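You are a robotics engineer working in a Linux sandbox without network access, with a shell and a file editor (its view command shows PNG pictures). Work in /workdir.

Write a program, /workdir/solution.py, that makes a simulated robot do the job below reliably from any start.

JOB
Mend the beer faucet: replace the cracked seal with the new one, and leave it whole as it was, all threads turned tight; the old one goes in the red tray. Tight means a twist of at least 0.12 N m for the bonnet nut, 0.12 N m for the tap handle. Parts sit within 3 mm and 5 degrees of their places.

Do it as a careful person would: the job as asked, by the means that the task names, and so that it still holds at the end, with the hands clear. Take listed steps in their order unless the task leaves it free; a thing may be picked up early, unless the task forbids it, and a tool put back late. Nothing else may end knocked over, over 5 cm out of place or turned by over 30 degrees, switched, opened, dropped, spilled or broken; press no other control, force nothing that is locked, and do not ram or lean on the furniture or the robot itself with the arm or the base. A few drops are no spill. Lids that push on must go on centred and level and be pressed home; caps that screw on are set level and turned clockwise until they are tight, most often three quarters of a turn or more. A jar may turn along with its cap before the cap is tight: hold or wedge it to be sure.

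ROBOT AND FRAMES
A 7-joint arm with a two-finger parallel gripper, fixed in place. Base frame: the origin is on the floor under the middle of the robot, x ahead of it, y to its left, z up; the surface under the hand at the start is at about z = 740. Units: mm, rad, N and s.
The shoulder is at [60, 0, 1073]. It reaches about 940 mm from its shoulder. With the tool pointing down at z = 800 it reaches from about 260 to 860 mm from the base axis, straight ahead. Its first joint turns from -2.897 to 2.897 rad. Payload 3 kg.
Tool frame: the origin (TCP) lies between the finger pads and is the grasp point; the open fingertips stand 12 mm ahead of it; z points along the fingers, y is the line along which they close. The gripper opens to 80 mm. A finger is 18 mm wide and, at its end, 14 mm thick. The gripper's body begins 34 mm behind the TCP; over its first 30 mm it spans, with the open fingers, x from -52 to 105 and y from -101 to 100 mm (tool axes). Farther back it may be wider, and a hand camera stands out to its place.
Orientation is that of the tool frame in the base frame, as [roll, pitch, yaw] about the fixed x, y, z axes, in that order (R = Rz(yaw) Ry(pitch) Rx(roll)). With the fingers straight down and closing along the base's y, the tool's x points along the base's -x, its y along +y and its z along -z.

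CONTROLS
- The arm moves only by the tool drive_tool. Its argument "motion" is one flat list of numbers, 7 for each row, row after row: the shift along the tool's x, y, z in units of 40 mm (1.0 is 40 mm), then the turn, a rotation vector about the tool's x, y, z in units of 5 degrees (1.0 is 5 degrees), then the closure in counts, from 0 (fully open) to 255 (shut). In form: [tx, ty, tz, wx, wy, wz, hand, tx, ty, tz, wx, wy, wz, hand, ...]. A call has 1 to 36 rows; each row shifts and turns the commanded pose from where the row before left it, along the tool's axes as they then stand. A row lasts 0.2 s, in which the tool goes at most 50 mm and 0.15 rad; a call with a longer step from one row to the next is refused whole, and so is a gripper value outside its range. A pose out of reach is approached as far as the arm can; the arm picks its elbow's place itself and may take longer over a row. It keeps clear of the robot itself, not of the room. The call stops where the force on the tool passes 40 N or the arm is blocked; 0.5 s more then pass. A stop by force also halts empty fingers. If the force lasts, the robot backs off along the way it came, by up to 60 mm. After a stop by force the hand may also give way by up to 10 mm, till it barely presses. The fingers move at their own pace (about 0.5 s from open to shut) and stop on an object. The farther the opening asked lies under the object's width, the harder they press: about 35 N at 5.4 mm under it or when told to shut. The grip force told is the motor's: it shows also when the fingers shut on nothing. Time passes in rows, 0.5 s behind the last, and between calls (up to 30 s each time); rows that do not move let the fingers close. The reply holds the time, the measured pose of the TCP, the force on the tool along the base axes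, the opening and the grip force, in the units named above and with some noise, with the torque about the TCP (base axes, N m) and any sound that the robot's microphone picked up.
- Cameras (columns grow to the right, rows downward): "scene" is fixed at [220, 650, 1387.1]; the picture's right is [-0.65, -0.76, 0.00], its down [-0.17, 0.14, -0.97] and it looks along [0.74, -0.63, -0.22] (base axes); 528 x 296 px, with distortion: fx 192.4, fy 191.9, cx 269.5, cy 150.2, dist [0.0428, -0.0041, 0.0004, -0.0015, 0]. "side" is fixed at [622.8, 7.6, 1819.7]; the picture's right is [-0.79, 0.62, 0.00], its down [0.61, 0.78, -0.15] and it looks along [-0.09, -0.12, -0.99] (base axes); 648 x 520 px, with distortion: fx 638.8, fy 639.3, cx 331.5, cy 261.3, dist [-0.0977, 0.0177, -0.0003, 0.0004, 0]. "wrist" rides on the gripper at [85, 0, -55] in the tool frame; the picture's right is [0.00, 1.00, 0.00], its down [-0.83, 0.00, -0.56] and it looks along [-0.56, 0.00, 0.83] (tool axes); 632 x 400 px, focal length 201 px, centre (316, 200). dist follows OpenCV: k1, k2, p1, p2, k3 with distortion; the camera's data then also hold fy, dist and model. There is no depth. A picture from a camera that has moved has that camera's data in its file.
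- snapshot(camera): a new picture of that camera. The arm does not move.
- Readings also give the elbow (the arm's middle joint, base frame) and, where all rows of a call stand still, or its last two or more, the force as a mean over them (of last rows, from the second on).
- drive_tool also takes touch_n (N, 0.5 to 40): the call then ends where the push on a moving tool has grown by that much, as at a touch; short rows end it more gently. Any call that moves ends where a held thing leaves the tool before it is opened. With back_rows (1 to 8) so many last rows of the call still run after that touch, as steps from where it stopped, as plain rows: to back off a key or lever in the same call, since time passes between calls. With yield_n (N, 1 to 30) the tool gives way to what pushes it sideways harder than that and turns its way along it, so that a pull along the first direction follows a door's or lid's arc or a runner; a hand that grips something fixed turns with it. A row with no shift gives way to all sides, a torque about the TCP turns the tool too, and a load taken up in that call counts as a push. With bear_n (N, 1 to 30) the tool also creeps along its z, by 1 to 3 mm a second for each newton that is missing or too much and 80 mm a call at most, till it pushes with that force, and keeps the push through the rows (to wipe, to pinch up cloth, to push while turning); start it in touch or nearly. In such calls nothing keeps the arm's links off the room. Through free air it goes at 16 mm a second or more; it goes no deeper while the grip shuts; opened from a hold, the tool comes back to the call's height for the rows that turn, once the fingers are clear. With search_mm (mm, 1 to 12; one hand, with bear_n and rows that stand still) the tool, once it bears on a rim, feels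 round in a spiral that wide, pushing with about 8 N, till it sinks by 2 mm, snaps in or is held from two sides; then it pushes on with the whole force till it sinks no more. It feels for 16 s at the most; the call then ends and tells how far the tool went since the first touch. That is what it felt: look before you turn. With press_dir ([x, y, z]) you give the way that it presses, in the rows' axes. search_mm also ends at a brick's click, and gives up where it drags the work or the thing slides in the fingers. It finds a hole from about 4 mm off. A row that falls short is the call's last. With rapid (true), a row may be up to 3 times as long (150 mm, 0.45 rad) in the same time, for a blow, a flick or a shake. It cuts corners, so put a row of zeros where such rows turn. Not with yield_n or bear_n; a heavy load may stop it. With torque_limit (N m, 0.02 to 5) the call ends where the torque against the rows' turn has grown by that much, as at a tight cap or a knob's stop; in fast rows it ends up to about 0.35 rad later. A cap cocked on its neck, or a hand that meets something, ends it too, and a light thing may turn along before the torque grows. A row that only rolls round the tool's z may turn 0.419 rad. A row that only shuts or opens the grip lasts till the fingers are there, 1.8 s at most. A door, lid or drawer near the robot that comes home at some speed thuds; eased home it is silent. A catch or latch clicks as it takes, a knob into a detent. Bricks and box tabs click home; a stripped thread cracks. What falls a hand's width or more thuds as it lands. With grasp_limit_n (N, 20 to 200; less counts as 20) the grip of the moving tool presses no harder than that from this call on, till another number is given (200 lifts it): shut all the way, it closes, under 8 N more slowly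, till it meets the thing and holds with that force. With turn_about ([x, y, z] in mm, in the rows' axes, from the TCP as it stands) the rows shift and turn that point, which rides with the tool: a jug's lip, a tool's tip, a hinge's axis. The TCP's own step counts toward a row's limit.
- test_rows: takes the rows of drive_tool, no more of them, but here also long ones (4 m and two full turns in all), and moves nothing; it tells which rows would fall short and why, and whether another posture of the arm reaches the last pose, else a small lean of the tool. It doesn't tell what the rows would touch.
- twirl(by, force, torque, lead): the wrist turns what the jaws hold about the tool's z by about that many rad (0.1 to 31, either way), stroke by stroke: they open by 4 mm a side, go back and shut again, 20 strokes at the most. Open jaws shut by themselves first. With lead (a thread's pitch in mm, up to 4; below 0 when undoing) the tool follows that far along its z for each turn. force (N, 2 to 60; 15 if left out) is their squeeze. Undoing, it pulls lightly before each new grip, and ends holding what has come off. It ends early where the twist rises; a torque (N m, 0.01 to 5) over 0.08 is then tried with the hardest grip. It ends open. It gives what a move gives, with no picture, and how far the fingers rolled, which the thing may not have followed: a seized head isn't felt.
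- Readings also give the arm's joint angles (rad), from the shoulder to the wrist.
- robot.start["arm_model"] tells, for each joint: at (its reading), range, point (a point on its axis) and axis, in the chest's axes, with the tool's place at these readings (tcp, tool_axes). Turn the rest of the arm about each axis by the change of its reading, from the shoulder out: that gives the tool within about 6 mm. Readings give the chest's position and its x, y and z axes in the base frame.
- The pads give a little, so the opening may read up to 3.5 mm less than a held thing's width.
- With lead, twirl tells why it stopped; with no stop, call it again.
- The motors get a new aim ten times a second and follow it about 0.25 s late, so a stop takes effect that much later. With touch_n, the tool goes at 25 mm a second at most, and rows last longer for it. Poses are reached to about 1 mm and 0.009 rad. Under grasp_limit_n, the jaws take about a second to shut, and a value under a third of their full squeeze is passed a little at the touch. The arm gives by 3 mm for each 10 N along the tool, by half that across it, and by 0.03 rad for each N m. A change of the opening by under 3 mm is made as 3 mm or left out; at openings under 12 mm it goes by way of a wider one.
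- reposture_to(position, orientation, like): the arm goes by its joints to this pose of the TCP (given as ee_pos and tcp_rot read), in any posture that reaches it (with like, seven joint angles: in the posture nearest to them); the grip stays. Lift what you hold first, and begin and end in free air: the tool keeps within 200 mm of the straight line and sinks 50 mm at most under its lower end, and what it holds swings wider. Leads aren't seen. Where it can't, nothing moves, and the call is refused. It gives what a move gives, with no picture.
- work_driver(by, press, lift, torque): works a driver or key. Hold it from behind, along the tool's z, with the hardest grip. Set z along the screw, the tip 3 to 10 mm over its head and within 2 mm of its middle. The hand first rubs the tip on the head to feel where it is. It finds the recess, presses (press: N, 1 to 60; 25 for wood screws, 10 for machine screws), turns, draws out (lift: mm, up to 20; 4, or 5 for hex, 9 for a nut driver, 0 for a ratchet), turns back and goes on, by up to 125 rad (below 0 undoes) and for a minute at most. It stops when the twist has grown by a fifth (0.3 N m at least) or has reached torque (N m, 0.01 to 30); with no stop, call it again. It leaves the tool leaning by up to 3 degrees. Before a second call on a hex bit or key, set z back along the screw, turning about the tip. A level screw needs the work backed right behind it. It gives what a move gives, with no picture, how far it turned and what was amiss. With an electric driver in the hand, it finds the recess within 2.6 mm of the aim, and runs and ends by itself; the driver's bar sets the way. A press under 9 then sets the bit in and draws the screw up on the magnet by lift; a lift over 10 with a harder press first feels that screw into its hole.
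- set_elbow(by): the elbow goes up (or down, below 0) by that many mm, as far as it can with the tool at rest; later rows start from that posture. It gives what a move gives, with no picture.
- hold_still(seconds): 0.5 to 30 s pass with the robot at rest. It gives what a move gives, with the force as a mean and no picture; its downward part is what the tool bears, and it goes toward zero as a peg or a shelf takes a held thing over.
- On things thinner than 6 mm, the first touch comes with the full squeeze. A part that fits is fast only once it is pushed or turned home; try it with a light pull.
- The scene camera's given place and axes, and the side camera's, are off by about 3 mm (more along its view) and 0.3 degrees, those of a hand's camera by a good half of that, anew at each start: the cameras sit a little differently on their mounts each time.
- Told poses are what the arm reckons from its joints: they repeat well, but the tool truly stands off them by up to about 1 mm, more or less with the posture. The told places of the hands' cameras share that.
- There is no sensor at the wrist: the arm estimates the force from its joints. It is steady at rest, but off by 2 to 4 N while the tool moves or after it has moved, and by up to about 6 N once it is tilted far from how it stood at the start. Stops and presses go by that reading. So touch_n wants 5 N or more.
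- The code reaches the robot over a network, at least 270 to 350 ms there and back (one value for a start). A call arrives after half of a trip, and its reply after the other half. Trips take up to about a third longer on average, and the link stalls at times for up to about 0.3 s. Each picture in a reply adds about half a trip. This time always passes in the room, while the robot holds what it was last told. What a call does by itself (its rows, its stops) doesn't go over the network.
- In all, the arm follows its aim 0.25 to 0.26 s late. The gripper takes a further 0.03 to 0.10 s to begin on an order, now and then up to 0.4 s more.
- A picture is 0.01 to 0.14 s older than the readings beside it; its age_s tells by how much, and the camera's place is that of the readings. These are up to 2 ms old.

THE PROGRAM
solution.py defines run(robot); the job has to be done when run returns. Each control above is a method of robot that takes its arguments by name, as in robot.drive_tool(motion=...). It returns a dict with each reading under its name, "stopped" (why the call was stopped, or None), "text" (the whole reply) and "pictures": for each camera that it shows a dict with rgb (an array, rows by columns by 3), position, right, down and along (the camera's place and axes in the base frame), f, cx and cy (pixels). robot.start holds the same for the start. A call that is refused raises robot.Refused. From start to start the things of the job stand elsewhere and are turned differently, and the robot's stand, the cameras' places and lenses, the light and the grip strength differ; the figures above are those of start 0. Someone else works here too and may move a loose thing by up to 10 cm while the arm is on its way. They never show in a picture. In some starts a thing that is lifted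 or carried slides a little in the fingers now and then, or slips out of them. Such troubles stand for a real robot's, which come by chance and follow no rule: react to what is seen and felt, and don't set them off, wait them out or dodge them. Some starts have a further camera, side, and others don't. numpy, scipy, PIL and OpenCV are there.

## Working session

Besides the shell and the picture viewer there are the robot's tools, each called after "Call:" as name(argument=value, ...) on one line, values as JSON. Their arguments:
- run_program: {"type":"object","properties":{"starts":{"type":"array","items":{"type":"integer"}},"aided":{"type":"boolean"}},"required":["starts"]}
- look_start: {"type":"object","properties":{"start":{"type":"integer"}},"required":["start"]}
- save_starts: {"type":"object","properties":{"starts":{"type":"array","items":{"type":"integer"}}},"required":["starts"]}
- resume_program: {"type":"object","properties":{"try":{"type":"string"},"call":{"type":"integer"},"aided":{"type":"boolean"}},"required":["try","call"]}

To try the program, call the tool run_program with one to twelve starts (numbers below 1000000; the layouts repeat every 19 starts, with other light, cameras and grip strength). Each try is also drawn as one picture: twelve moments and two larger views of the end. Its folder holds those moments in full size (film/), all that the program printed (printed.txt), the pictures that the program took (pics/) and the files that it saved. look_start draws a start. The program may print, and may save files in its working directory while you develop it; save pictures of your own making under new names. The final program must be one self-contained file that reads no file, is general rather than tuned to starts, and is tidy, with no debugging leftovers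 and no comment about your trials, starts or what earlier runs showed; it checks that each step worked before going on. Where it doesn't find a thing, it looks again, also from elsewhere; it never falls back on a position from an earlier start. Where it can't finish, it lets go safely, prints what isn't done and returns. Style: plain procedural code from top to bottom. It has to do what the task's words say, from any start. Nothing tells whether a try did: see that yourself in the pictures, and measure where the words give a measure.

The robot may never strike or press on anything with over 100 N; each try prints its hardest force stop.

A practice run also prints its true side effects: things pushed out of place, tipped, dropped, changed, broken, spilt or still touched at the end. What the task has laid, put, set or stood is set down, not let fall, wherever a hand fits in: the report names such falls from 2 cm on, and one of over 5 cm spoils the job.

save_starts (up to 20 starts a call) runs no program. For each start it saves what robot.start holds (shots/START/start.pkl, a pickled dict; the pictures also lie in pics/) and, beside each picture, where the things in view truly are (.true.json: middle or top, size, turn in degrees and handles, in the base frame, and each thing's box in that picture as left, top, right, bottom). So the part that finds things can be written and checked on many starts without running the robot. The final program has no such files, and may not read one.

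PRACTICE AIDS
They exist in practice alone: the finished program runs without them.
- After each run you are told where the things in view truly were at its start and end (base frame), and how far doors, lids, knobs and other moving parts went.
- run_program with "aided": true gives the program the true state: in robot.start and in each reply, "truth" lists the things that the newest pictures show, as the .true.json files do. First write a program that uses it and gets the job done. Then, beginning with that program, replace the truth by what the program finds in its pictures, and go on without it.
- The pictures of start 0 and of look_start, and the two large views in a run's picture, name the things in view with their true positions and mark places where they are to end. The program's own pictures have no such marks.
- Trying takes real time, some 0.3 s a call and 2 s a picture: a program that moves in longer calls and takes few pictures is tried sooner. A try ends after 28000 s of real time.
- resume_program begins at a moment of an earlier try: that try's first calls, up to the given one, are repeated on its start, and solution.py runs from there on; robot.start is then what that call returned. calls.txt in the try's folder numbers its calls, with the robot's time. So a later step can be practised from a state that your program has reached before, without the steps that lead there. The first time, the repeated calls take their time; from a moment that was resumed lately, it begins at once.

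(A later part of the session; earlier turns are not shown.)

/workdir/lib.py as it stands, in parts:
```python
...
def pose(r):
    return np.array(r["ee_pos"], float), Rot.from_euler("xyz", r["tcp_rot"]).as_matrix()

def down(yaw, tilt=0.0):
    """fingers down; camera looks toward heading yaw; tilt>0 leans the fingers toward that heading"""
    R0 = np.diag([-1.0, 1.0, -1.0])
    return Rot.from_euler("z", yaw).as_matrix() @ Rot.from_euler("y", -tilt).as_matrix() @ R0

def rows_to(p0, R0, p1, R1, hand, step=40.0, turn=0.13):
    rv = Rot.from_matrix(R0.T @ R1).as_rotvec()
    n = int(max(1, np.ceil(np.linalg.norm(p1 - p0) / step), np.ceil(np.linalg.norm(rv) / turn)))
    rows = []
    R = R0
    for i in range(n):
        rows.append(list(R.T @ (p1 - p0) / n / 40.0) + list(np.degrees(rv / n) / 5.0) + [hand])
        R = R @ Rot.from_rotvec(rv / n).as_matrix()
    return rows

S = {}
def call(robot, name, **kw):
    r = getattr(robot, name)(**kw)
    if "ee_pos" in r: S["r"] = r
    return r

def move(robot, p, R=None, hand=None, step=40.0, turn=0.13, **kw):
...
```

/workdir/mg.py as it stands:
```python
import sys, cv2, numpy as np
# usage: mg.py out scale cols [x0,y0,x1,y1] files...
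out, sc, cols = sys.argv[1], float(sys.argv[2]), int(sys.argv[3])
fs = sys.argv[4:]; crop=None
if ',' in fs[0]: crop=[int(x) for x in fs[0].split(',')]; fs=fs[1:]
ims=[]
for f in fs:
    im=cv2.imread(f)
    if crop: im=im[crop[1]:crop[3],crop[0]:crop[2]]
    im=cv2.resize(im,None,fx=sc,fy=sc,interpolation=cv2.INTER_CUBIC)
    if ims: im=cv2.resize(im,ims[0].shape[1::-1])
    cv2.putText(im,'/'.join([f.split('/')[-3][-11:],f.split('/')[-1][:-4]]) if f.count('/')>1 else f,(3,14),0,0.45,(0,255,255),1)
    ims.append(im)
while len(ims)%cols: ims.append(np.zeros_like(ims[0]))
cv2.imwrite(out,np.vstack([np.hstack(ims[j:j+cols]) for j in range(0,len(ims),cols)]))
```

Call:
run_program(starts=[8], aided=true)

```text
start 8: the program ran to its end; ended at 97 s after 12 calls; force stops 0; side effects: faucet handle is still touched; picture: runs/005_start8/film.png
truly, at the start (base frame, mm): new seal middle [390.0, 279.0, 744.0], turned 152.0 degrees; bonnet nut middle [505.0, 260.0, 857.0], turned -90.0 degrees; tap handle middle [505.0, 260.0, 923.0], turned -90.0 degrees; faucet scrap top [465.0, 35.0, 744.0], turned -90.0 degrees; red tray middle [465.0, 35.0, 752.0], turned -90.0 degrees; beer faucet middle [505.0, 235.0, 819.0], turned -90.0 degrees
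truly, at the end (base frame, mm): new seal middle [390.0, 279.0, 744.0], turned 152.0 degrees; bonnet nut middle [505.0, 260.0, 857.0], turned -90.0 degrees; tap handle middle [505.0, 260.0, 933.0], turned -87.0 degrees; faucet scrap top [465.0, 35.0, 744.0], turned -90.0 degrees; beer faucet middle [505.0, 235.0, 819.0], turned -90.0 degrees; faucet leaflet middle [700.0, 326.0, 873.0], turned -90.0 degrees; bar mat middle [475.0, 460.0, 743.0], turned -90.0 degrees; red tray middle [465.0, 35.0, 752.0], turned -90.0 degrees; table football ball middle [580.0, -35.0, 761.0], turned 168.0 degrees; odds dish middle [580.0, -35.0, 749.0], turned -102.0 degrees
0], 'mean force': [0.93, -0.31, -0.04], 'torque': [0.08, 0.08, -0.08], 'grip_width': 39.0, 'gripper_force': 0.1, 'joint angles': [0.143, 0.079, 0.389, 2.316, -0.054, 0.754, -2.588], 'elbow': [155.0, 45.0, 1382.0], 'chest position': [0.1, 0.0, 1073.2], 'chest axes': [[1.0, 0.0, 0.0], [0.0, 1.0, 0.0], [0.0, 0.0, 1.0]], 'fingers rolled': -6.301, 'strokes': 3, 'pictures': {}}
    bonnet nut [505.0, 260.0, 857.0] -90.0 0 [847.0, 868.0] [27.0, 27.0, 21.0]
    tap handle [505.0, 260.0, 925.0] -89.0 0 [884.0, 966.0] [26.0, 26.0, 82.0]
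t: 66.0 | ee_pos: [505.3, 260.9, 952.8] | tcp_rot: [-3.135, -0.01, 0.033] | ft_force: [2.2, -1.6, -0.3] | mean force: [2.21, -1.53, -0.34] | torque: [0.11, 0.27, 0.02] | grip_width: 39.0 | gripper_force: 0.2 | joint angles: [0.147, 0.072, 0.384, 2.323, -0.037, 0.74, -2.62] | fingers rolled: -6.301 | strokes: 3
{'stopped': None, 't': 66.0, 'ee_pos': [505.3, 260.9, 952.8], 'tcp_rot': [-3.135, -0.01, 0.033], 'ft_force': [2.2, -1.6, -0.3], 'mean force': [2.21, -1.53, -0.34], 'torque': [0.11, 0.27, 0.02], 'grip_width': 39.0, 'gripper_force': 0.2, 'joint angles': [0.147, 0.072, 0.384, 2.323, -0.037, 0.74, -2.62], 'elbow': [153.0, 45.0, 1383.1], 'chest position': [0.1, 0.0, 1073.2], 'chest axes': [[1.0, 0.0, 0.0], [0.0, 1.0, 0.0], [0.0, 0.0, 1.0]], 'fingers rolled': -6.301, 'strokes': 3, 'pictures': {}}
    bonnet nut [505.0, 260.0, 857.0] -90.0 0 [847.0, 868.0] [27.0, 27.0, 21.0]
    tap handle [505.0, 260.0, 927.0] -88.0 0 [886.0, 968.0] [26.0, 26.0, 82.0]
t: 96.8 | ee_pos: [504.8, 261.1, 959.7] | tcp_rot: [-3.126, -0.002, 0.054] | ft_force: [0.5, -0.8, -2.2] | torque: [0.0, -0.07, -0.05] | grip_width: 25.0 | gripper_force: 27.6 | joint angles: [0.154, 0.058, 0.375, 2.318, -0.012, 0.759, -2.66] | fingers rolled: -6.301 | strokes: 3 | stopped: it has come off its thread and is still held
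{'stopped': 'it has come off its thread and is still held', 't': 96.8, 'ee_pos': [504.8, 261.1, 959.7], 'tcp_rot': [-3.126, -0.002, 0.054], 'ft_force': [0.5, -0.8, -2.2], 'torque': [0.0, -0.07, -0.05], 'grip_width': 25.0, 'gripper_force': 27.6, 'joint angles': [0.154, 0.058, 0.375, 2.318, -0.012, 0.759, -2.66], 'elbow': [148.8, 43.9, 1383.9], 'chest position': [0.1, 0.0, 1073.2], 'chest axes': [[1.0, 0.0, 0.0], [0.0, 1.0, 0.0], [0.0, 0.0, 1.0]], 'fingers rolled': -6.301, 'strokes': 3, 'pictures': {}}
    bonnet nut [505.0, 260.0, 857.0] -90.0 0 [847.0, 868.0] [27.0, 27.0, 21.0]
    tap handle [505.0, 260.0, 933.0] -87.0 0 [892.0, 974.0] [26.0, 26.0, 82.0]
```

```bash
cd /workdir; cut -c1-420 runs/005_start8/printed.txt | grep -v "^{"; cat runs/005_start8/calls.txt;  python3 mg.py v/a.png 1.5 2 $(ls runs/005_start8/pics/*wrist.png | tail -5 | sed -n '1,2p;4,5p')
```

```text
t: 3.7 | ee_pos: [506.2, 259.2, 950.4] | tcp_rot: [3.14, 0.002, 3.142] | ft_force: [-0.3, -0.5, 0.4] | torque: [0.07, -0.06, 0.04] | grip_width: 49.0 | gripper_force: 0.1 | joint angles: [0.276, 0.077, 0.251, 2.318, -0.028, 0.749, 0.546] | joints allow a turn about the tool's z of: [1.396, -4.189]
t: 4.7 | ee_pos: [504.0, 259.9, 949.7] | tcp_rot: [3.14, 0.002, 3.142] | ft_force: [0.7, -0.3, -1.4] | torque: [0.08, 0.04, 0.01] | grip_width: 49.0 | gripper_force: 0.1 | joint angles: [0.278, 0.073, 0.253, 2.325, -0.026, 0.744, 0.55] | joints allow a turn about the tool's z of: [1.396, -4.189]
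t: 7.6 | ee_pos: [505.5, 260.9, 949.7] | tcp_rot: [-3.136, -0.004, -3.142] | ft_force: [0.9, 0.7, -2.2] | torque: [-0.02, 0.07, -0.05] | grip_width: 25.1 | gripper_force: 27.4 | joint angles: [0.278, 0.08, 0.253, 2.313, -0.033, 0.756, 0.553] | joints allow a turn about the tool's z of: [1.396, -4.189]
t: 33.8 | ee_pos: [504.8, 260.8, 951.0] | tcp_rot: [3.136, -0.002, 0.017] | ft_force: [1.0, -0.3, 0.0] | mean force: [0.93, -0.31, -0.04] | torque: [0.08, 0.08, -0.08] | grip_width: 39.0 | gripper_force: 0.1 | joint angles: [0.143, 0.079, 0.389, 2.316, -0.054, 0.754, -2.588] | fingers rolled: -6.301 | strokes: 3
    bonnet nut [505.0, 260.0, 857.0] -90.0 0 [847.0, 868.0] [27.0, 27.0, 21.0]
    tap handle [505.0, 260.0, 925.0] -89.0 0 [884.0, 966.0] [26.0, 26.0, 82.0]
t: 66.0 | ee_pos: [505.3, 260.9, 952.8] | tcp_rot: [-3.135, -0.01, 0.033] | ft_force: [2.2, -1.6, -0.3] | mean force: [2.21, -1.53, -0.34] | torque: [0.11, 0.27, 0.02] | grip_width: 39.0 | gripper_force: 0.2 | joint angles: [0.147, 0.072, 0.384, 2.323, -0.037, 0.74, -2.62] | fingers rolled: -6.301 | strokes: 3
    bonnet nut [505.0, 260.0, 857.0] -90.0 0 [847.0, 868.0] [27.0, 27.0, 21.0]
    tap handle [505.0, 260.0, 927.0] -88.0 0 [886.0, 968.0] [26.0, 26.0, 82.0]
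t: 96.8 | ee_pos: [504.8, 261.1, 959.7] | tcp_rot: [-3.126, -0.002, 0.054] | ft_force: [0.5, -0.8, -2.2] | torque: [0.0, -0.07, -0.05] | grip_width: 25.0 | gripper_force: 27.6 | joint angles: [0.154, 0.058, 0.375, 2.318, -0.012, 0.759, -2.66] | fingers rolled: -6.301 | strokes: 3 | stopped: it has come off its thread and is still held
    bonnet nut [505.0, 260.0, 857.0] -90.0 0 [847.0, 868.0] [27.0, 27.0, 21.0]
    tap handle [505.0, 260.0, 933.0] -87.0 0 [892.0, 974.0] [26.0, 26.0, 82.0]
1 2.1 s drive_tool
2 3.7 s drive_tool
3 4.7 s drive_tool
4 5.1 s snapshot
5 7.6 s drive_tool
6 7.9 s snapshot
7 33.8 s twirl
8 34.2 s snapshot
9 66.0 s twirl
10 66.4 s snapshot
11 96.8 s twirl
12 97.1 s snapshot
```

View /workdir/v/a.png

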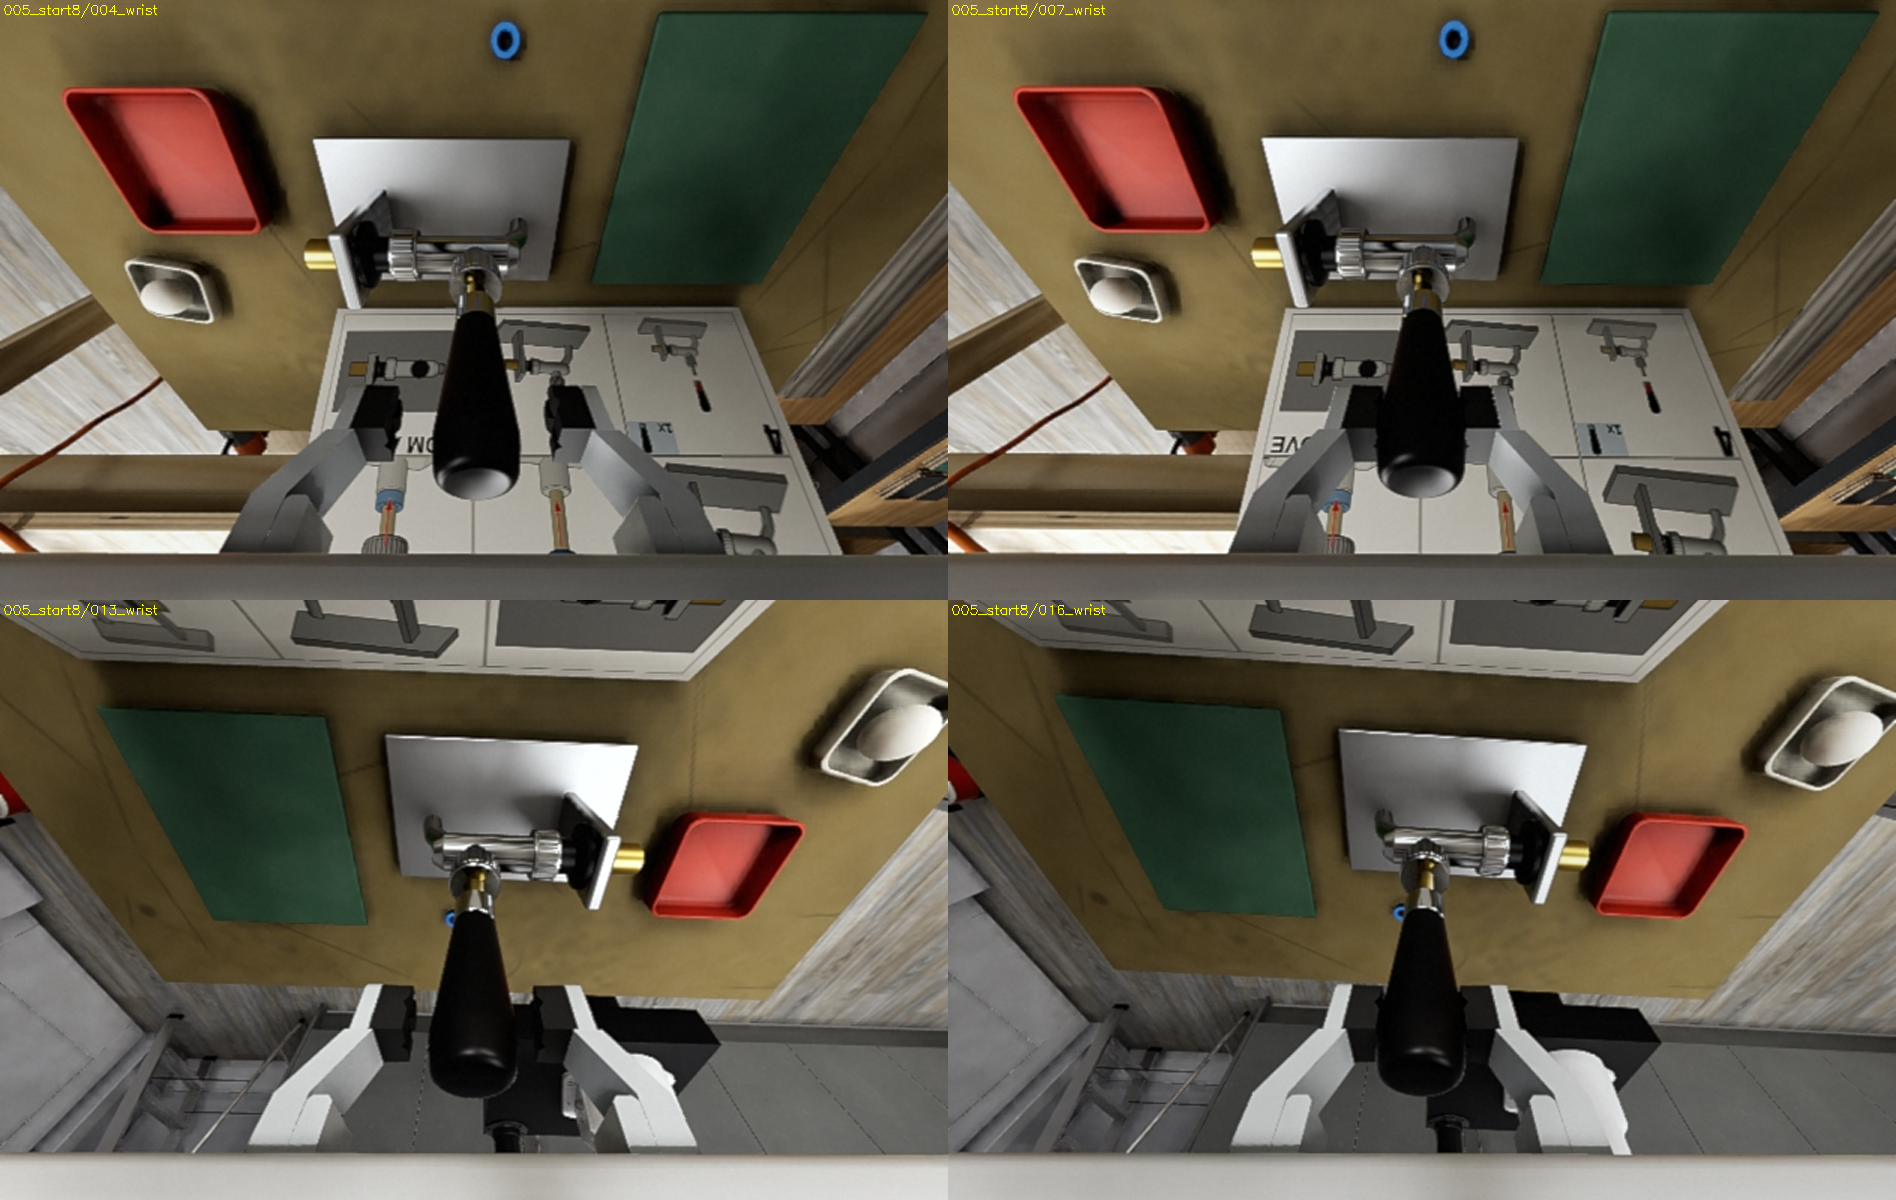

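View /workdir/runs/005_start8/film.png

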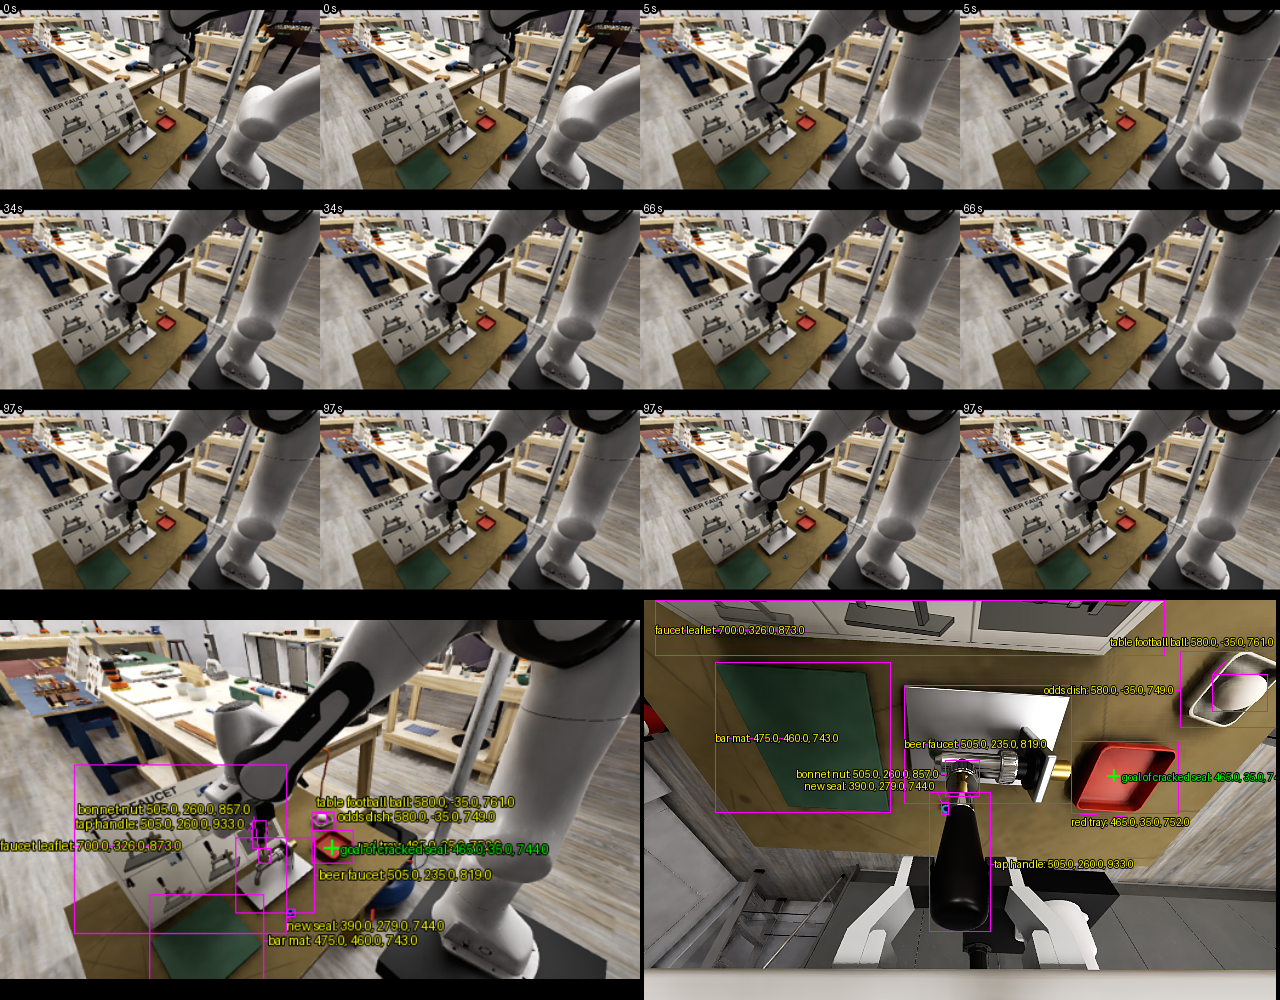

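```bash
cd /workdir; cat >> lib.py <<'E'

def tr(r, *names):
    for t in r["truth"]:
        if not names or any(n in t["name"] for n in names): print("   ", t["name"], t.get("centre"), t.get("yaw"), t.get("tilt"), t.get("foot_top_z"), t.get("size"))
def sb(r):
    return f"t{r['t']} p{r['ee_pos']} r{r['tcp_rot']} F{r['ft_force']} T{r['torque']} w{r['grip_width']} g{r['gripper_force']} {r['stopped']} " + " ".join(f"{k}={v}" for k, v in r.items() if k not in ('t','ee_pos','tcp_rot','ft_force','torque','grip_width','gripper_force','stopped','text','truth','pictures','joint angles','elbow','chest position','chest axes', "joints allow a turn about the tool's z of"))
E
cat > body.py <<'E'
def run(robot):
    S["r"] = robot.start; S["hand"] = 255
    c = np.array([505.0, 260, 0]); yaw = 0; z = np.array([0, 0, 1.0])
    p, R = pose(S["r"])
    r = move(robot, p + 30 * z, step=10); print(sb(r))
    r = move(robot, c + 1000 * z, down(0), turn=0.3 * 0 + 0.14); print(sb(r))
    for d in [(0,0,0),(0,0,0),(0.3,0,0),(0.3,0,0),(0.3,0,0),(0,0.3,0),(0,0.3,0),(0,0,0),(0,0,0.5),(0,0,0.5),(0,0,0.5),(5,0,0),(-5,0,0),(5,0,0),(-5,0,0),(0,0,0),(0,0,0)]:
        r = call(robot, "drive_tool", motion=[d[0]/40, d[1]/40, d[2]/40, 0,0,0,255]); print(d, sb(r))
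    r = call(robot, "hold_still", seconds=1); print(sb(r))
    r = call(robot, "snapshot", camera="wrist"); tr(r, "handle")
    m = np.array([470, 500.0, 0])
    r = move(robot, m + 1000 * z, down(0)); print(sb(r))
    r = move(robot, m + 822 * z, down(0)); print(sb(r))
    r = call(robot, "snapshot", camera="wrist"); tr(r, "handle")
    r = move(robot, m + 808 * z, down(0), step=1.0, touch_n=5); print(sb(r))
    r = call(robot, "snapshot", camera="wrist"); tr(r, "handle")
    p, R = pose(S["r"])
    r = call(robot, "drive_tool", motion=[0,0,0,0,0,0,100]); print(sb(r)); S["hand"] = 100
    r = move(robot, p + 40 * z, step=10); print(sb(r))
    r = call(robot, "snapshot", camera="wrist"); tr(r, "handle")
    r = move(robot, m + 940 * z, down(0)); print(sb(r))
    r = move(robot, c + 940 * z, down(0)); print(sb(r))
    r = call(robot, "snapshot", camera="wrist"); tr(r, "handle", "nut", "seal")
    r = move(robot, c + 866 * z, down(0), step=15); print(sb(r))
    r = call(robot, "snapshot", camera="wrist"); tr(r, "handle", "nut", "seal")
E
cat lib.py body.py > solution.py
```

```text
(no output)
```

Call:
resume_program(try="005_start8", call=11, aided=true)

```text
start 8: the program ran to its end; ended at 207 s after 42 calls; force stops 0; side effects: none; picture: runs/006_start8/film.png
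truly, at the start (base frame, mm): new seal middle [390.0, 279.0, 744.0], turned 152.0 degrees; bonnet nut middle [505.0, 260.0, 857.0], turned -90.0 degrees; tap handle middle [505.0, 260.0, 923.0], turned -90.0 degrees; faucet scrap top [465.0, 35.0, 744.0], turned -90.0 degrees; red tray middle [465.0, 35.0, 752.0], turned -90.0 degrees; beer faucet middle [505.0, 235.0, 819.0], turned -90.0 degrees
truly, at the end (base frame, mm): new seal middle [390.0, 279.0, 744.0], turned 152.0 degrees; bonnet nut middle [505.0, 260.0, 857.0], turned -90.0 degrees; tap handle middle [505.0, 417.0, 787.0], turned 30.0 degrees; faucet scrap top [465.0, 35.0, 744.0], turned -90.0 degrees; bar mat middle [475.0, 460.0, 743.0], turned -90.0 degrees; beer faucet middle [505.0, 235.0, 819.0], turned -90.0 degrees; faucet leaflet middle [700.0, 326.0, 873.0], turned -90.0 degrees; red tray middle [465.0, 35.0, 752.0], turned -90.0 degrees
   tap handle [504.0, 263.0, 967.0] 18.0 1 [926.0, 1008.0] [26.0, 26.0, 82.0]
t125.0 p[503.0, 265.5, 994.4] r[-3.14, -0.007, 1.899] F[1.3, 0.7, -2.9] T[-0.17, 0.09, -0.11] w25.0 g27.3 None out of reach, approached as far as the arm can=row 1 (row 1: joint 2, 7 at its end (1 is at the shoulder); short by 22.0 mm and 0.122 rad)
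t126.2 p[501.7, 267.0, 993.3] r[-3.14, -0.007, 1.899] F[1.3, 0.0, -3.2] T[-0.08, 0.15, -0.11] w25.0 g27.9 None out of reach, approached as far as the arm can=row 1 (row 1: joint 2, 7 at its end (1 is at the shoulder); short by 26.0 mm and 0.122 rad)
    tap handle [502.0, 267.0, 966.0] 19.0 1 [925.0, 1008.0] [26.0, 26.0, 82.0]
t199.3 p[495.7, 421.4, 867.2] r[3.054, 0.119, 2.068] F[-0.9, 0.8, -1.2] T[-0.11, -0.08, -0.01] w25.0 g27.8 None 
    tap handle [499.0, 419.0, 840.0] 29.0 9 [797.0, 884.0] [26.0, 26.0, 82.0]
t201.1 p[495.6, 421.4, 867.3] r[3.054, 0.119, 2.068] F[-0.9, 0.9, -0.7] T[-0.12, -0.08, 0.0] w49.0 g0.0 None mean force=[-0.94, 0.87, -0.82]
t202.4 p[496.1, 420.4, 879.3] r[3.053, 0.12, 2.06] F[0.4, 3.1, -1.3] T[-0.41, 0.05, -0.05] w49.0 g0.1 None out of reach, approached as far as the arm can=row 2 (row 2: joint 7 at its end (1 is at the shoulder); short by 9.0 mm and 0.0 rad)
    tap handle [505.0, 417.0, 787.0] 30.0 0 [746.0, 828.0] [26.0, 26.0, 82.0]
t204.0 p[496.1, 420.3, 879.0] r[3.053, 0.12, 2.06] F[0.3, 3.0, -1.4] T[-0.39, 0.03, -0.05] w49.0 g0.2 None out of reach, approached as far as the arm can=row 1 (row 1: joint 7 at its end (1 is at the shoulder); short by 11.0 mm and 0.122 rad)
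t205.0 p[496.1, 420.3, 879.0] r[3.053, 0.12, 2.06] F[0.5, 3.0, -1.4] T[-0.4, 0.06, -0.05] w49.0 g0.2 None out of reach, approached as far as the arm can=row 1 (row 1: joint 7 at its end (1 is at the shoulder); short by 19.0 mm and 0.122 rad)
    new seal [390.0, 279.0, 744.0] 152.0 0 [740.0, 748.0] [18.0, 18.0, 8.0]
    bonnet nut [505.0, 260.0, 857.0] -90.0 0 [847.0, 868.0] [27.0, 27.0, 21.0]
    tap handle [505.0, 417.0, 787.0] 30.0 0 [746.0, 828.0] [26.0, 26.0, 82.0]
t206.6 p[496.1, 420.3, 879.0] r[3.053, 0.12, 2.06] F[0.4, 3.0, -1.4] T[-0.4, 0.05, -0.04] w49.0 g0.0 None out of reach, approached as far as the arm can=row 1 (row 1: joint 7 at its end (1 is at the shoulder); short by 15.0 mm and 0.105 rad)
    new seal [390.0, 279.0, 744.0] 152.0 0 [740.0, 748.0] [18.0, 18.0, 8.0]
    bonnet nut [505.0, 260.0, 857.0] -90.0 0 [847.0, 868.0] [27.0, 27.0, 21.0]
    tap handle [505.0, 417.0, 787.0] 30.0 0 [746.0, 828.0] [26.0, 26.0, 82.0]
```

```bash
cd /workdir; python3 - <<'E'
s=open('lib.py').read()
a=s.index('def rows_to'); b=s.index('S = {}')
s=s[:a]+'''def wrap(a, mid=0.0):
    return (a - mid + np.pi) % (2 * np.pi) - np.pi + mid

def bearing(p):
    return np.arctan2(p[1], p[0] - 60.0)

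def heading(R):
    return np.arctan2(-R[0, 1], R[1, 1])

def rz(a):
    return Rot.from_euler("z", a).as_matrix()

def rows_to(p0, R0, p1, R1, hand, step=40.0, turn=0.13):
    h0 = wrap(heading(R0), bearing(p0) + 0.78)
    h1 = wrap(heading(R1), bearing(p1) + 0.78)
    L0, L1 = rz(-h0) @ R0, rz(-h1) @ R1
    rv = Rot.from_matrix(L0.T @ L1).as_rotvec()
    n = int(max(1, np.ceil(np.linalg.norm(p1 - p0) / step), np.ceil((np.linalg.norm(rv) + abs(h1 - h0)) / turn)))
    rows = []
    R = R0
    for i in range(1, n + 1):
        Rn = rz(h0 + (h1 - h0) * i / n) @ L0 @ Rot.from_rotvec(rv * i / n).as_matrix()
        rows.append(list(R.T @ (p1 - p0) / n / 40.0) + list(np.degrees(Rot.from_matrix(R.T @ Rn).as_rotvec()) / 5.0) + [hand])
        R = Rn
    return rows

'''+s[b:]
open('lib.py','w').write(s)
E
cat lib.py body.py > solution.py
```

```text
(no output)
```

Call:
resume_program(try="005_start8", call=11, aided=true)

```text
start 8: the program ran to its end; ended at 143 s after 34 calls; force stops 0; side effects: none; picture: runs/007_start8/film.png
truly, at the start (base frame, mm): new seal middle [390.0, 279.0, 744.0], turned 152.0 degrees; bonnet nut middle [505.0, 260.0, 857.0], turned -90.0 degrees; tap handle middle [505.0, 260.0, 923.0], turned -90.0 degrees; faucet scrap top [465.0, 35.0, 744.0], turned -90.0 degrees; red tray middle [465.0, 35.0, 752.0], turned -90.0 degrees; beer faucet middle [505.0, 235.0, 819.0], turned -90.0 degrees
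truly, at the end (base frame, mm): new seal middle [390.0, 279.0, 744.0], turned 152.0 degrees; bonnet nut middle [505.0, 260.0, 857.0], turned -90.0 degrees; tap handle middle [469.0, 499.0, 787.0], turned 90.0 degrees; faucet scrap top [465.0, 35.0, 744.0], turned -90.0 degrees; beer faucet middle [505.0, 235.0, 819.0], turned -90.0 degrees; faucet leaflet middle [700.0, 326.0, 873.0], turned -90.0 degrees; bar mat middle [475.0, 460.0, 743.0], turned -90.0 degrees; red tray middle [465.0, 35.0, 752.0], turned -90.0 degrees; table football ball middle [580.0, -35.0, 761.0], turned 168.0 degrees; odds dish middle [580.0, -35.0, 749.0], turned -102.0 degrees
0.3, -0.1, -2.3] T[-0.13, -0.09, -0.11] w25.0 g27.4 None 
(0, 0, 0) t120.6 p[503.4, 261.4, 997.3] r[3.14, 0.004, -3.141] F[-0.3, -0.1, -2.3] T[-0.13, -0.09, -0.09] w25.0 g27.7 None mean force=[-0.27, -0.14, -2.29]
(0, 0, 0) t121.7 p[503.4, 261.4, 997.3] r[3.14, 0.004, -3.141] F[-0.2, -0.1, -2.3] T[-0.13, -0.08, -0.11] w25.0 g27.7 None mean force=[-0.27, -0.14, -2.28]
t123.5 p[503.4, 261.4, 997.3] r[3.14, 0.004, -3.141] F[-0.3, -0.1, -2.4] T[-0.14, -0.09, -0.1] w25.0 g27.9 None mean force=[-0.27, -0.14, -2.29]
    tap handle [504.0, 261.0, 971.0] 90.0 1 [929.0, 1012.0] [26.0, 26.0, 82.0]
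t126.2 p[470.6, 500.1, 999.9] r[3.14, 0.002, 3.14] F[0.2, 0.1, -0.9] T[0.06, 0.03, 0.02] w25.0 g27.8 None 
t128.1 p[468.8, 499.3, 822.0] r[3.14, -0.005, -3.136] F[-0.5, 0.2, 0.2] T[-0.03, 0.01, -0.1] w25.0 g27.3 None 
    tap handle [468.0, 498.0, 795.0] 90.0 1 [754.0, 837.0] [26.0, 26.0, 82.0]
t132.4 p[469.3, 499.3, 813.9] r[-3.138, -0.003, -3.141] F[1.1, 1.1, -0.1] T[-0.08, 0.17, -0.11] w25.0 g27.6 stopped in row 15: the force on the tool changed by as much as was asked; the commanded pose now lies on the row's line, as far along as the tool got stopped in row 15=the force on the tool changed by as much as was asked; the commanded pose now lies on the row's line, as far along as the tool got
    tap handle [470.0, 498.0, 787.0] 90.0 1 [746.0, 828.0] [26.0, 26.0, 82.0]
t134.1 p[469.4, 499.3, 813.8] r[-3.138, -0.003, -3.141] F[1.6, 1.1, -0.7] T[-0.08, 0.14, -0.11] w49.0 g0.1 None mean force=[1.45, 1.1, -0.62]
t135.9 p[469.1, 499.2, 853.5] r[-3.138, -0.003, -3.14] F[0.2, -1.0, -2.1] T[0.15, 0.01, -0.07] w49.0 g0.0 None 
    tap handle [469.0, 499.0, 787.0] 90.0 0 [746.0, 828.0] [26.0, 26.0, 82.0]
t138.0 p[470.7, 500.2, 940.2] r[-3.14, 0.0, -3.142] F[0.3, -0.7, -1.2] T[-0.02, 0.01, -0.07] w49.0 g0.1 None 
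t140.2 p[503.6, 260.0, 939.7] r[3.14, 0.002, -3.142] F[0.5, 0.4, -1.4] T[-0.01, 0.03, 0.01] w49.0 g0.1 None 
    new seal [390.0, 279.0, 744.0] 152.0 0 [740.0, 748.0] [18.0, 18.0, 8.0]
    bonnet nut [505.0, 260.0, 857.0] -90.0 0 [847.0, 868.0] [27.0, 27.0, 21.0]
    tap handle [469.0, 499.0, 787.0] 90.0 0 [746.0, 828.0] [26.0, 26.0, 82.0]
t142.6 p[505.3, 260.5, 865.7] r[-3.14, 0.002, -3.141] F[1.6, -0.1, 1.1] T[0.02, 0.16, 0.0] w49.0 g0.1 None 
    new seal [390.0, 279.0, 744.0] 152.0 0 [740.0, 748.0] [18.0, 18.0, 8.0]
    bonnet nut [505.0, 260.0, 857.0] -90.0 0 [847.0, 868.0] [27.0, 27.0, 21.0]
    tap handle [469.0, 499.0, 787.0] 90.0 0 [746.0, 828.0] [26.0, 26.0, 82.0]
```

```bash
cd /workdir; cut -c1-220 runs/007_start8/printed.txt
```

```text
t98.2 p[505.0, 261.2, 989.8] r[-3.126, -0.002, 0.054] F[2.0, -0.6, -2.3] T[-0.04, 0.15, -0.01] w25.0 g27.5 None 
t103.7 p[504.6, 260.5, 999.4] r[3.14, 0.003, -3.131] F[2.0, -0.5, -2.2] T[0.01, 0.12, -0.09] w25.0 g28.2 None 
(0, 0, 0) t104.7 p[504.6, 260.5, 999.1] r[3.14, 0.004, -3.141] F[1.8, -0.3, -2.7] T[-0.02, 0.12, -0.08] w25.0 g27.7 None mean force=[1.86, -0.4, -2.46]
(0, 0, 0) t105.8 p[504.6, 260.5, 999.1] r[3.14, 0.004, -3.141] F[1.7, -0.3, -2.7] T[-0.01, 0.12, -0.08] w25.0 g27.5 None mean force=[1.74, -0.29, -2.66]
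(0.3, 0, 0) t106.8 p[504.6, 260.5, 999.1] r[3.14, 0.004, -3.141] F[1.7, -0.3, -2.6] T[-0.02, 0.12, -0.09] w25.0 g27.7 None 
(0.3, 0, 0) t107.8 p[504.6, 260.5, 999.1] r[3.14, 0.004, -3.141] F[1.8, -0.3, -2.7] T[-0.01, 0.12, -0.08] w25.0 g27.6 None 
(0.3, 0, 0) t108.9 p[504.6, 260.5, 999.1] r[3.14, 0.004, -3.141] F[1.8, -0.3, -2.7] T[0.0, 0.12, -0.08] w25.0 g27.6 None 
(0, 0.3, 0) t110.0 p[503.9, 261.6, 999.3] r[3.141, 0.004, -3.141] F[1.8, -0.3, -2.6] T[0.01, 0.13, -0.09] w25.0 g27.7 None 
(0, 0.3, 0) t111.0 p[504.0, 261.5, 999.3] r[3.14, 0.004, -3.141] F[1.8, -0.4, -2.6] T[0.01, 0.12, -0.09] w25.0 g27.9 None 
(0, 0, 0) t112.0 p[504.0, 261.5, 999.3] r[3.14, 0.004, -3.141] F[1.7, -0.4, -2.7] T[0.0, 0.13, -0.1] w25.0 g27.7 None mean force=[1.75, -0.38, -2.61]
(0, 0, 0.5) t113.1 p[504.0, 261.5, 999.3] r[3.14, 0.004, -3.141] F[1.7, -0.4, -2.7] T[0.01, 0.13, -0.09] w25.0 g27.9 None 
(0, 0, 0.5) t114.1 p[504.0, 261.3, 998.0] r[3.141, 0.004, -3.141] F[1.4, -1.0, -2.3] T[0.08, 0.07, -0.06] w25.0 g27.2 None 
(0, 0, 0.5) t115.2 p[504.1, 261.3, 998.2] r[3.14, 0.004, -3.141] F[1.5, -1.0, -2.3] T[0.08, 0.11, -0.07] w25.0 g27.9 None 
(5, 0, 0) t116.3 p[498.8, 261.6, 997.8] r[3.14, 0.005, -3.141] F[2.1, -0.8, -2.5] T[0.02, 0.13, -0.05] w25.0 g27.6 None 
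(-5, 0, 0) t117.4 p[504.2, 261.5, 997.5] r[3.141, 0.004, -3.141] F[-0.2, -1.0, -1.6] T[0.02, -0.12, -0.05] w25.0 g27.1 None 
(5, 0, 0) t118.5 p[499.2, 261.7, 997.6] r[3.14, 0.005, -3.141] F[1.0, 0.0, -2.1] T[-0.08, 0.07, -0.05] w25.0 g27.6 None 
(-5, 0, 0) t119.5 p[503.5, 261.3, 997.1] r[3.141, 0.004, -3.141] F[-0.3, -0.1, -2.3] T[-0.13, -0.09, -0.11] w25.0 g27.4 None 
(0, 0, 0) t120.6 p[503.4, 261.4, 997.3] r[3.14, 0.004, -3.141] F[-0.3, -0.1, -2.3] T[-0.13, -0.09, -0.09] w25.0 g27.7 None mean force=[-0.27, -0.14, -2.29]
(0, 0, 0) t121.7 p[503.4, 261.4, 997.3] r[3.14, 0.004, -3.141] F[-0.2, -0.1, -2.3] T[-0.13, -0.08, -0.11] w25.0 g27.7 None mean force=[-0.27, -0.14, -2.28]
t123.5 p[503.4, 261.4, 997.3] r[3.14, 0.004, -3.141] F[-0.3, -0.1, -2.4] T[-0.14, -0.09, -0.1] w25.0 g27.9 None mean force=[-0.27, -0.14, -2.29]
    tap handle [504.0, 261.0, 971.0] 90.0 1 [929.0, 1012.0] [26.0, 26.0, 82.0]
t126.2 p[470.6, 500.1, 999.9] r[3.14, 0.002, 3.14] F[0.2, 0.1, -0.9] T[0.06, 0.03, 0.02] w25.0 g27.8 None 
t128.1 p[468.8, 499.3, 822.0] r[3.14, -0.005, -3.136] F[-0.5, 0.2, 0.2] T[-0.03, 0.01, -0.1] w25.0 g27.3 None 
    tap handle [468.0, 498.0, 795.0] 90.0 1 [754.0, 837.0] [26.0, 26.0, 82.0]
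t132.4 p[469.3, 499.3, 813.9] r[-3.138, -0.003, -3.141] F[1.1, 1.1, -0.1] T[-0.08, 0.17, -0.11] w25.0 g27.6 stopped in row 15: the force on the tool changed by as much as was asked; the commanded pose now lies on the row
    tap handle [470.0, 498.0, 787.0] 90.0 1 [746.0, 828.0] [26.0, 26.0, 82.0]
t134.1 p[469.4, 499.3, 813.8] r[-3.138, -0.003, -3.141] F[1.6, 1.1, -0.7] T[-0.08, 0.14, -0.11] w49.0 g0.1 None mean force=[1.45, 1.1, -0.62]
t135.9 p[469.1, 499.2, 853.5] r[-3.138, -0.003, -3.14] F[0.2, -1.0, -2.1] T[0.15, 0.01, -0.07] w49.0 g0.0 None 
    tap handle [469.0, 499.0, 787.0] 90.0 0 [746.0, 828.0] [26.0, 26.0, 82.0]
t138.0 p[470.7, 500.2, 940.2] r[-3.14, 0.0, -3.142] F[0.3, -0.7, -1.2] T[-0.02, 0.01, -0.07] w49.0 g0.1 None 
t140.2 p[503.6, 260.0, 939.7] r[3.14, 0.002, -3.142] F[0.5, 0.4, -1.4] T[-0.01, 0.03, 0.01] w49.0 g0.1 None 
    new seal [390.0, 279.0, 744.0] 152.0 0 [740.0, 748.0] [18.0, 18.0, 8.0]
    bonnet nut [505.0, 260.0, 857.0] -90.0 0 [847.0, 868.0] [27.0, 27.0, 21.0]
    tap handle [469.0, 499.0, 787.0] 90.0 0 [746.0, 828.0] [26.0, 26.0, 82.0]
t142.6 p[505.3, 260.5, 865.7] r[-3.14, 0.002, -3.141] F[1.6, -0.1, 1.1] T[0.02, 0.16, 0.0] w49.0 g0.1 None 
    new seal [390.0, 279.0, 744.0] 152.0 0 [740.0, 748.0] [18.0, 18.0, 8.0]
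    bonnet nut [505.0, 260.0, 857.0] -90.0 0 [847.0, 868.0] [27.0, 27.0, 21.0]
    tap handle [469.0, 499.0, 787.0] 90.0 0 [746.0, 828.0] [26.0, 26.0, 82.0]
```

```bash
cd /workdir; python3 mg.py v/a.png 1.5 2 $(ls runs/007_start8/pics/*wrist.png | tail -4 )
```

```text
(no output)
```

View /workdir/v/a.png

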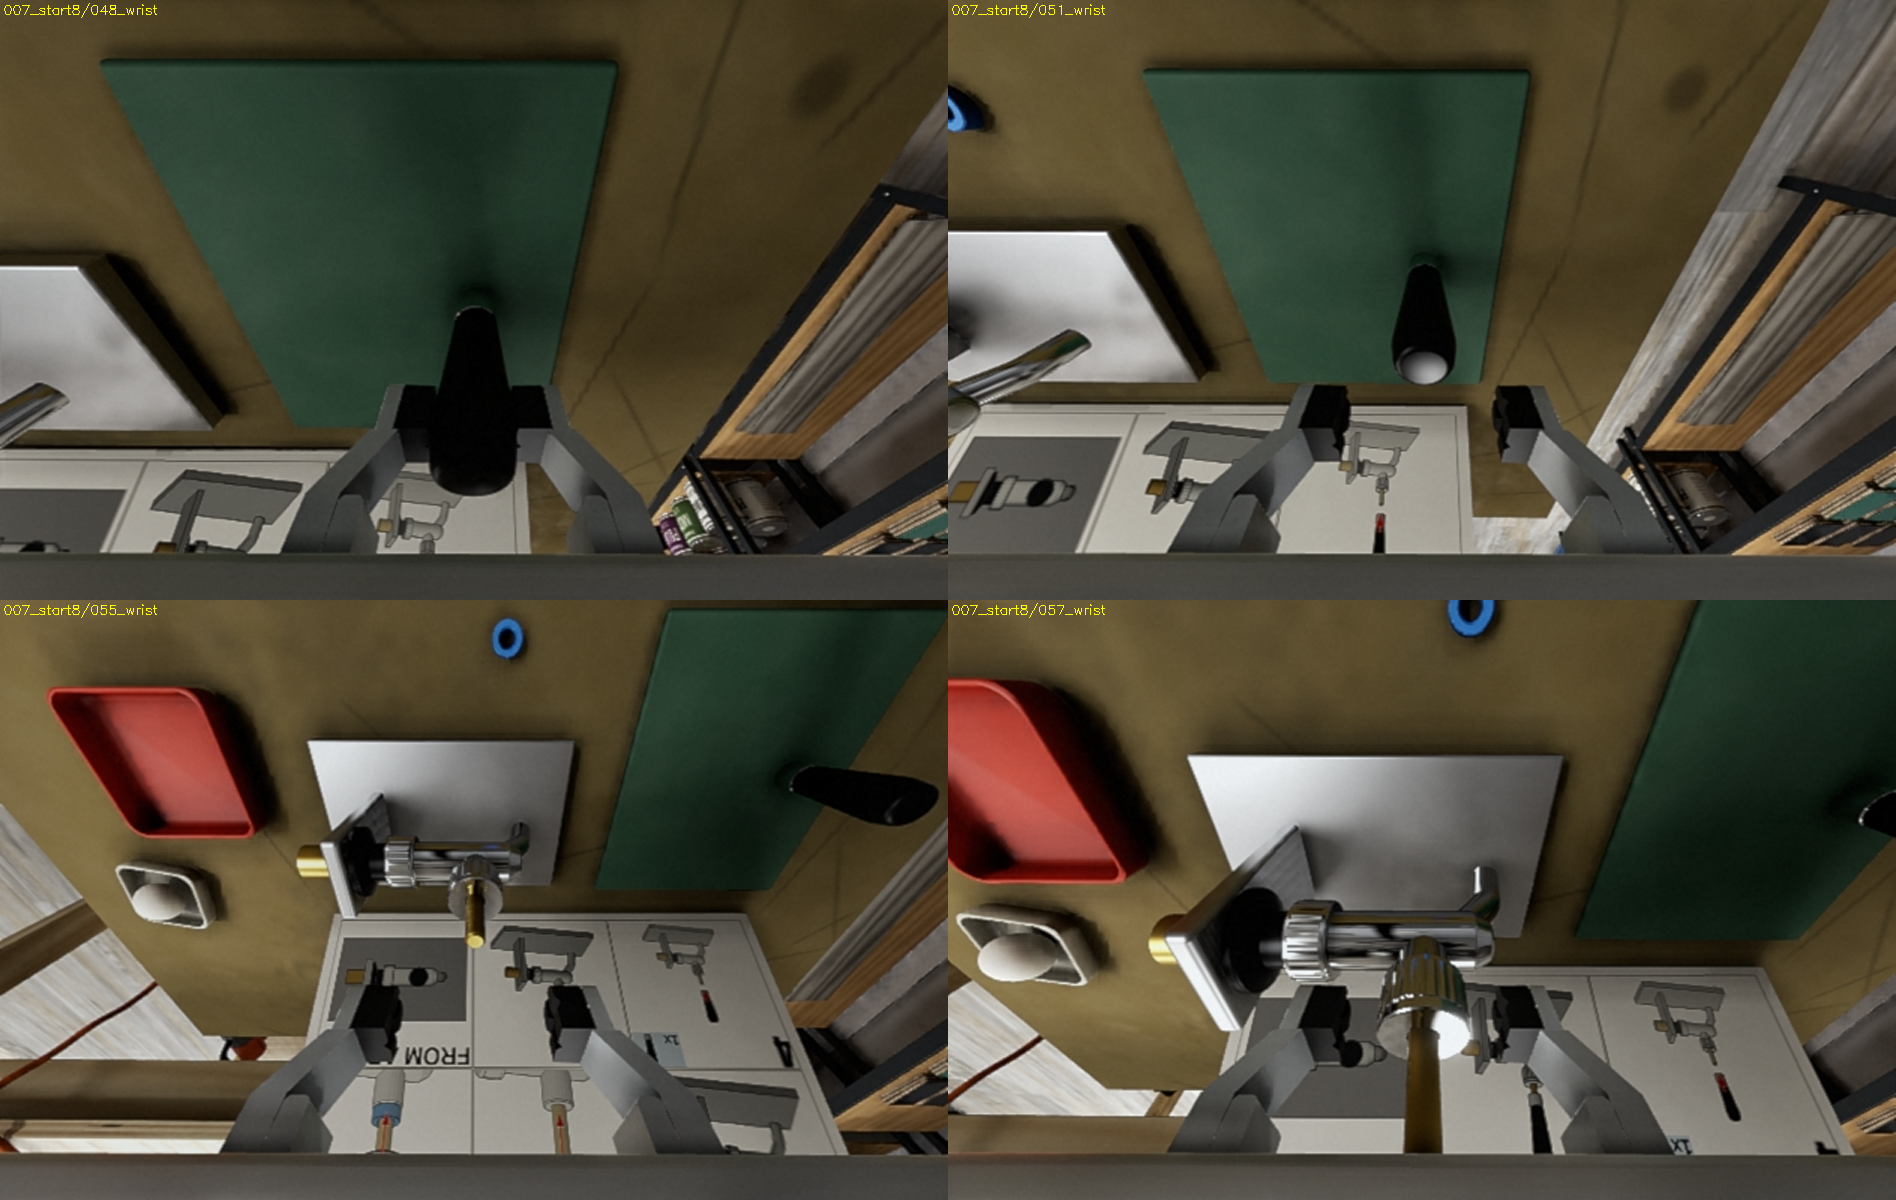

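```bash
cd /workdir; cat > body.py <<'E'
def run(robot):
    S["r"] = robot.start; S["hand"] = 255
    c = np.array([505.0, 260, 0]); yaw = 0; z = np.array([0, 0, 1.0])
    for i in range(3):
        r = call(robot, "twirl", by=-15, force=30, torque=1.0, lead=-2); print(sb(r))
        r2 = call(robot, "snapshot", camera="wrist"); tr(r2, "nut", "seal")
        if r["stopped"]: break
    p, R = pose(S["r"])
    r = move(robot, p + 50 * z, step=8); print(sb(r))
    r = call(robot, "snapshot", camera="wrist"); tr(r, "nut", "seal")
    r = move(robot, c + 930 * z, down(0)); print(sb(r))
    r = call(robot, "snapshot", camera="wrist"); tr(r, "nut", "seal")
    m = np.array([440, 410.0, 0])
    r = move(robot, m + 930 * z, down(0)); print(sb(r))
    r = move(robot, m + 775 * z, down(0)); print(sb(r))
    r = call(robot, "snapshot", camera="wrist"); tr(r, "nut")
    r = move(robot, m + 755 * z, down(0), step=1.0, touch_n=5); print(sb(r))
    r = call(robot, "snapshot", camera="wrist"); tr(r, "nut")
    p, R = pose(S["r"])
    r = call(robot, "drive_tool", motion=[0,0,0,0,0,0,100]); print(sb(r)); S["hand"] = 100
    r = move(robot, p + 40 * z, step=10); print(sb(r))
    r = call(robot, "snapshot", camera="wrist"); tr(r, "nut")
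    r = move(robot, m + 930 * z, down(0)); print(sb(r))
    r = move(robot, c + 915 * z, down(0)); print(sb(r))
    r = call(robot, "snapshot", camera="wrist"); tr(r, "handle", "nut", "seal")
    r = move(robot, c + 872 * z, down(0), step=15); print(sb(r))
    r = call(robot, "snapshot", camera="wrist"); tr(r, "handle", "nut", "seal")
    r = move(robot, c + 855 * z, down(0), step=1, touch_n=5); print(sb(r))
    r = call(robot, "snapshot", camera="wrist"); tr(r, "handle", "nut", "seal")
E
cat lib.py body.py > solution.py
```

```text
(no output)
```

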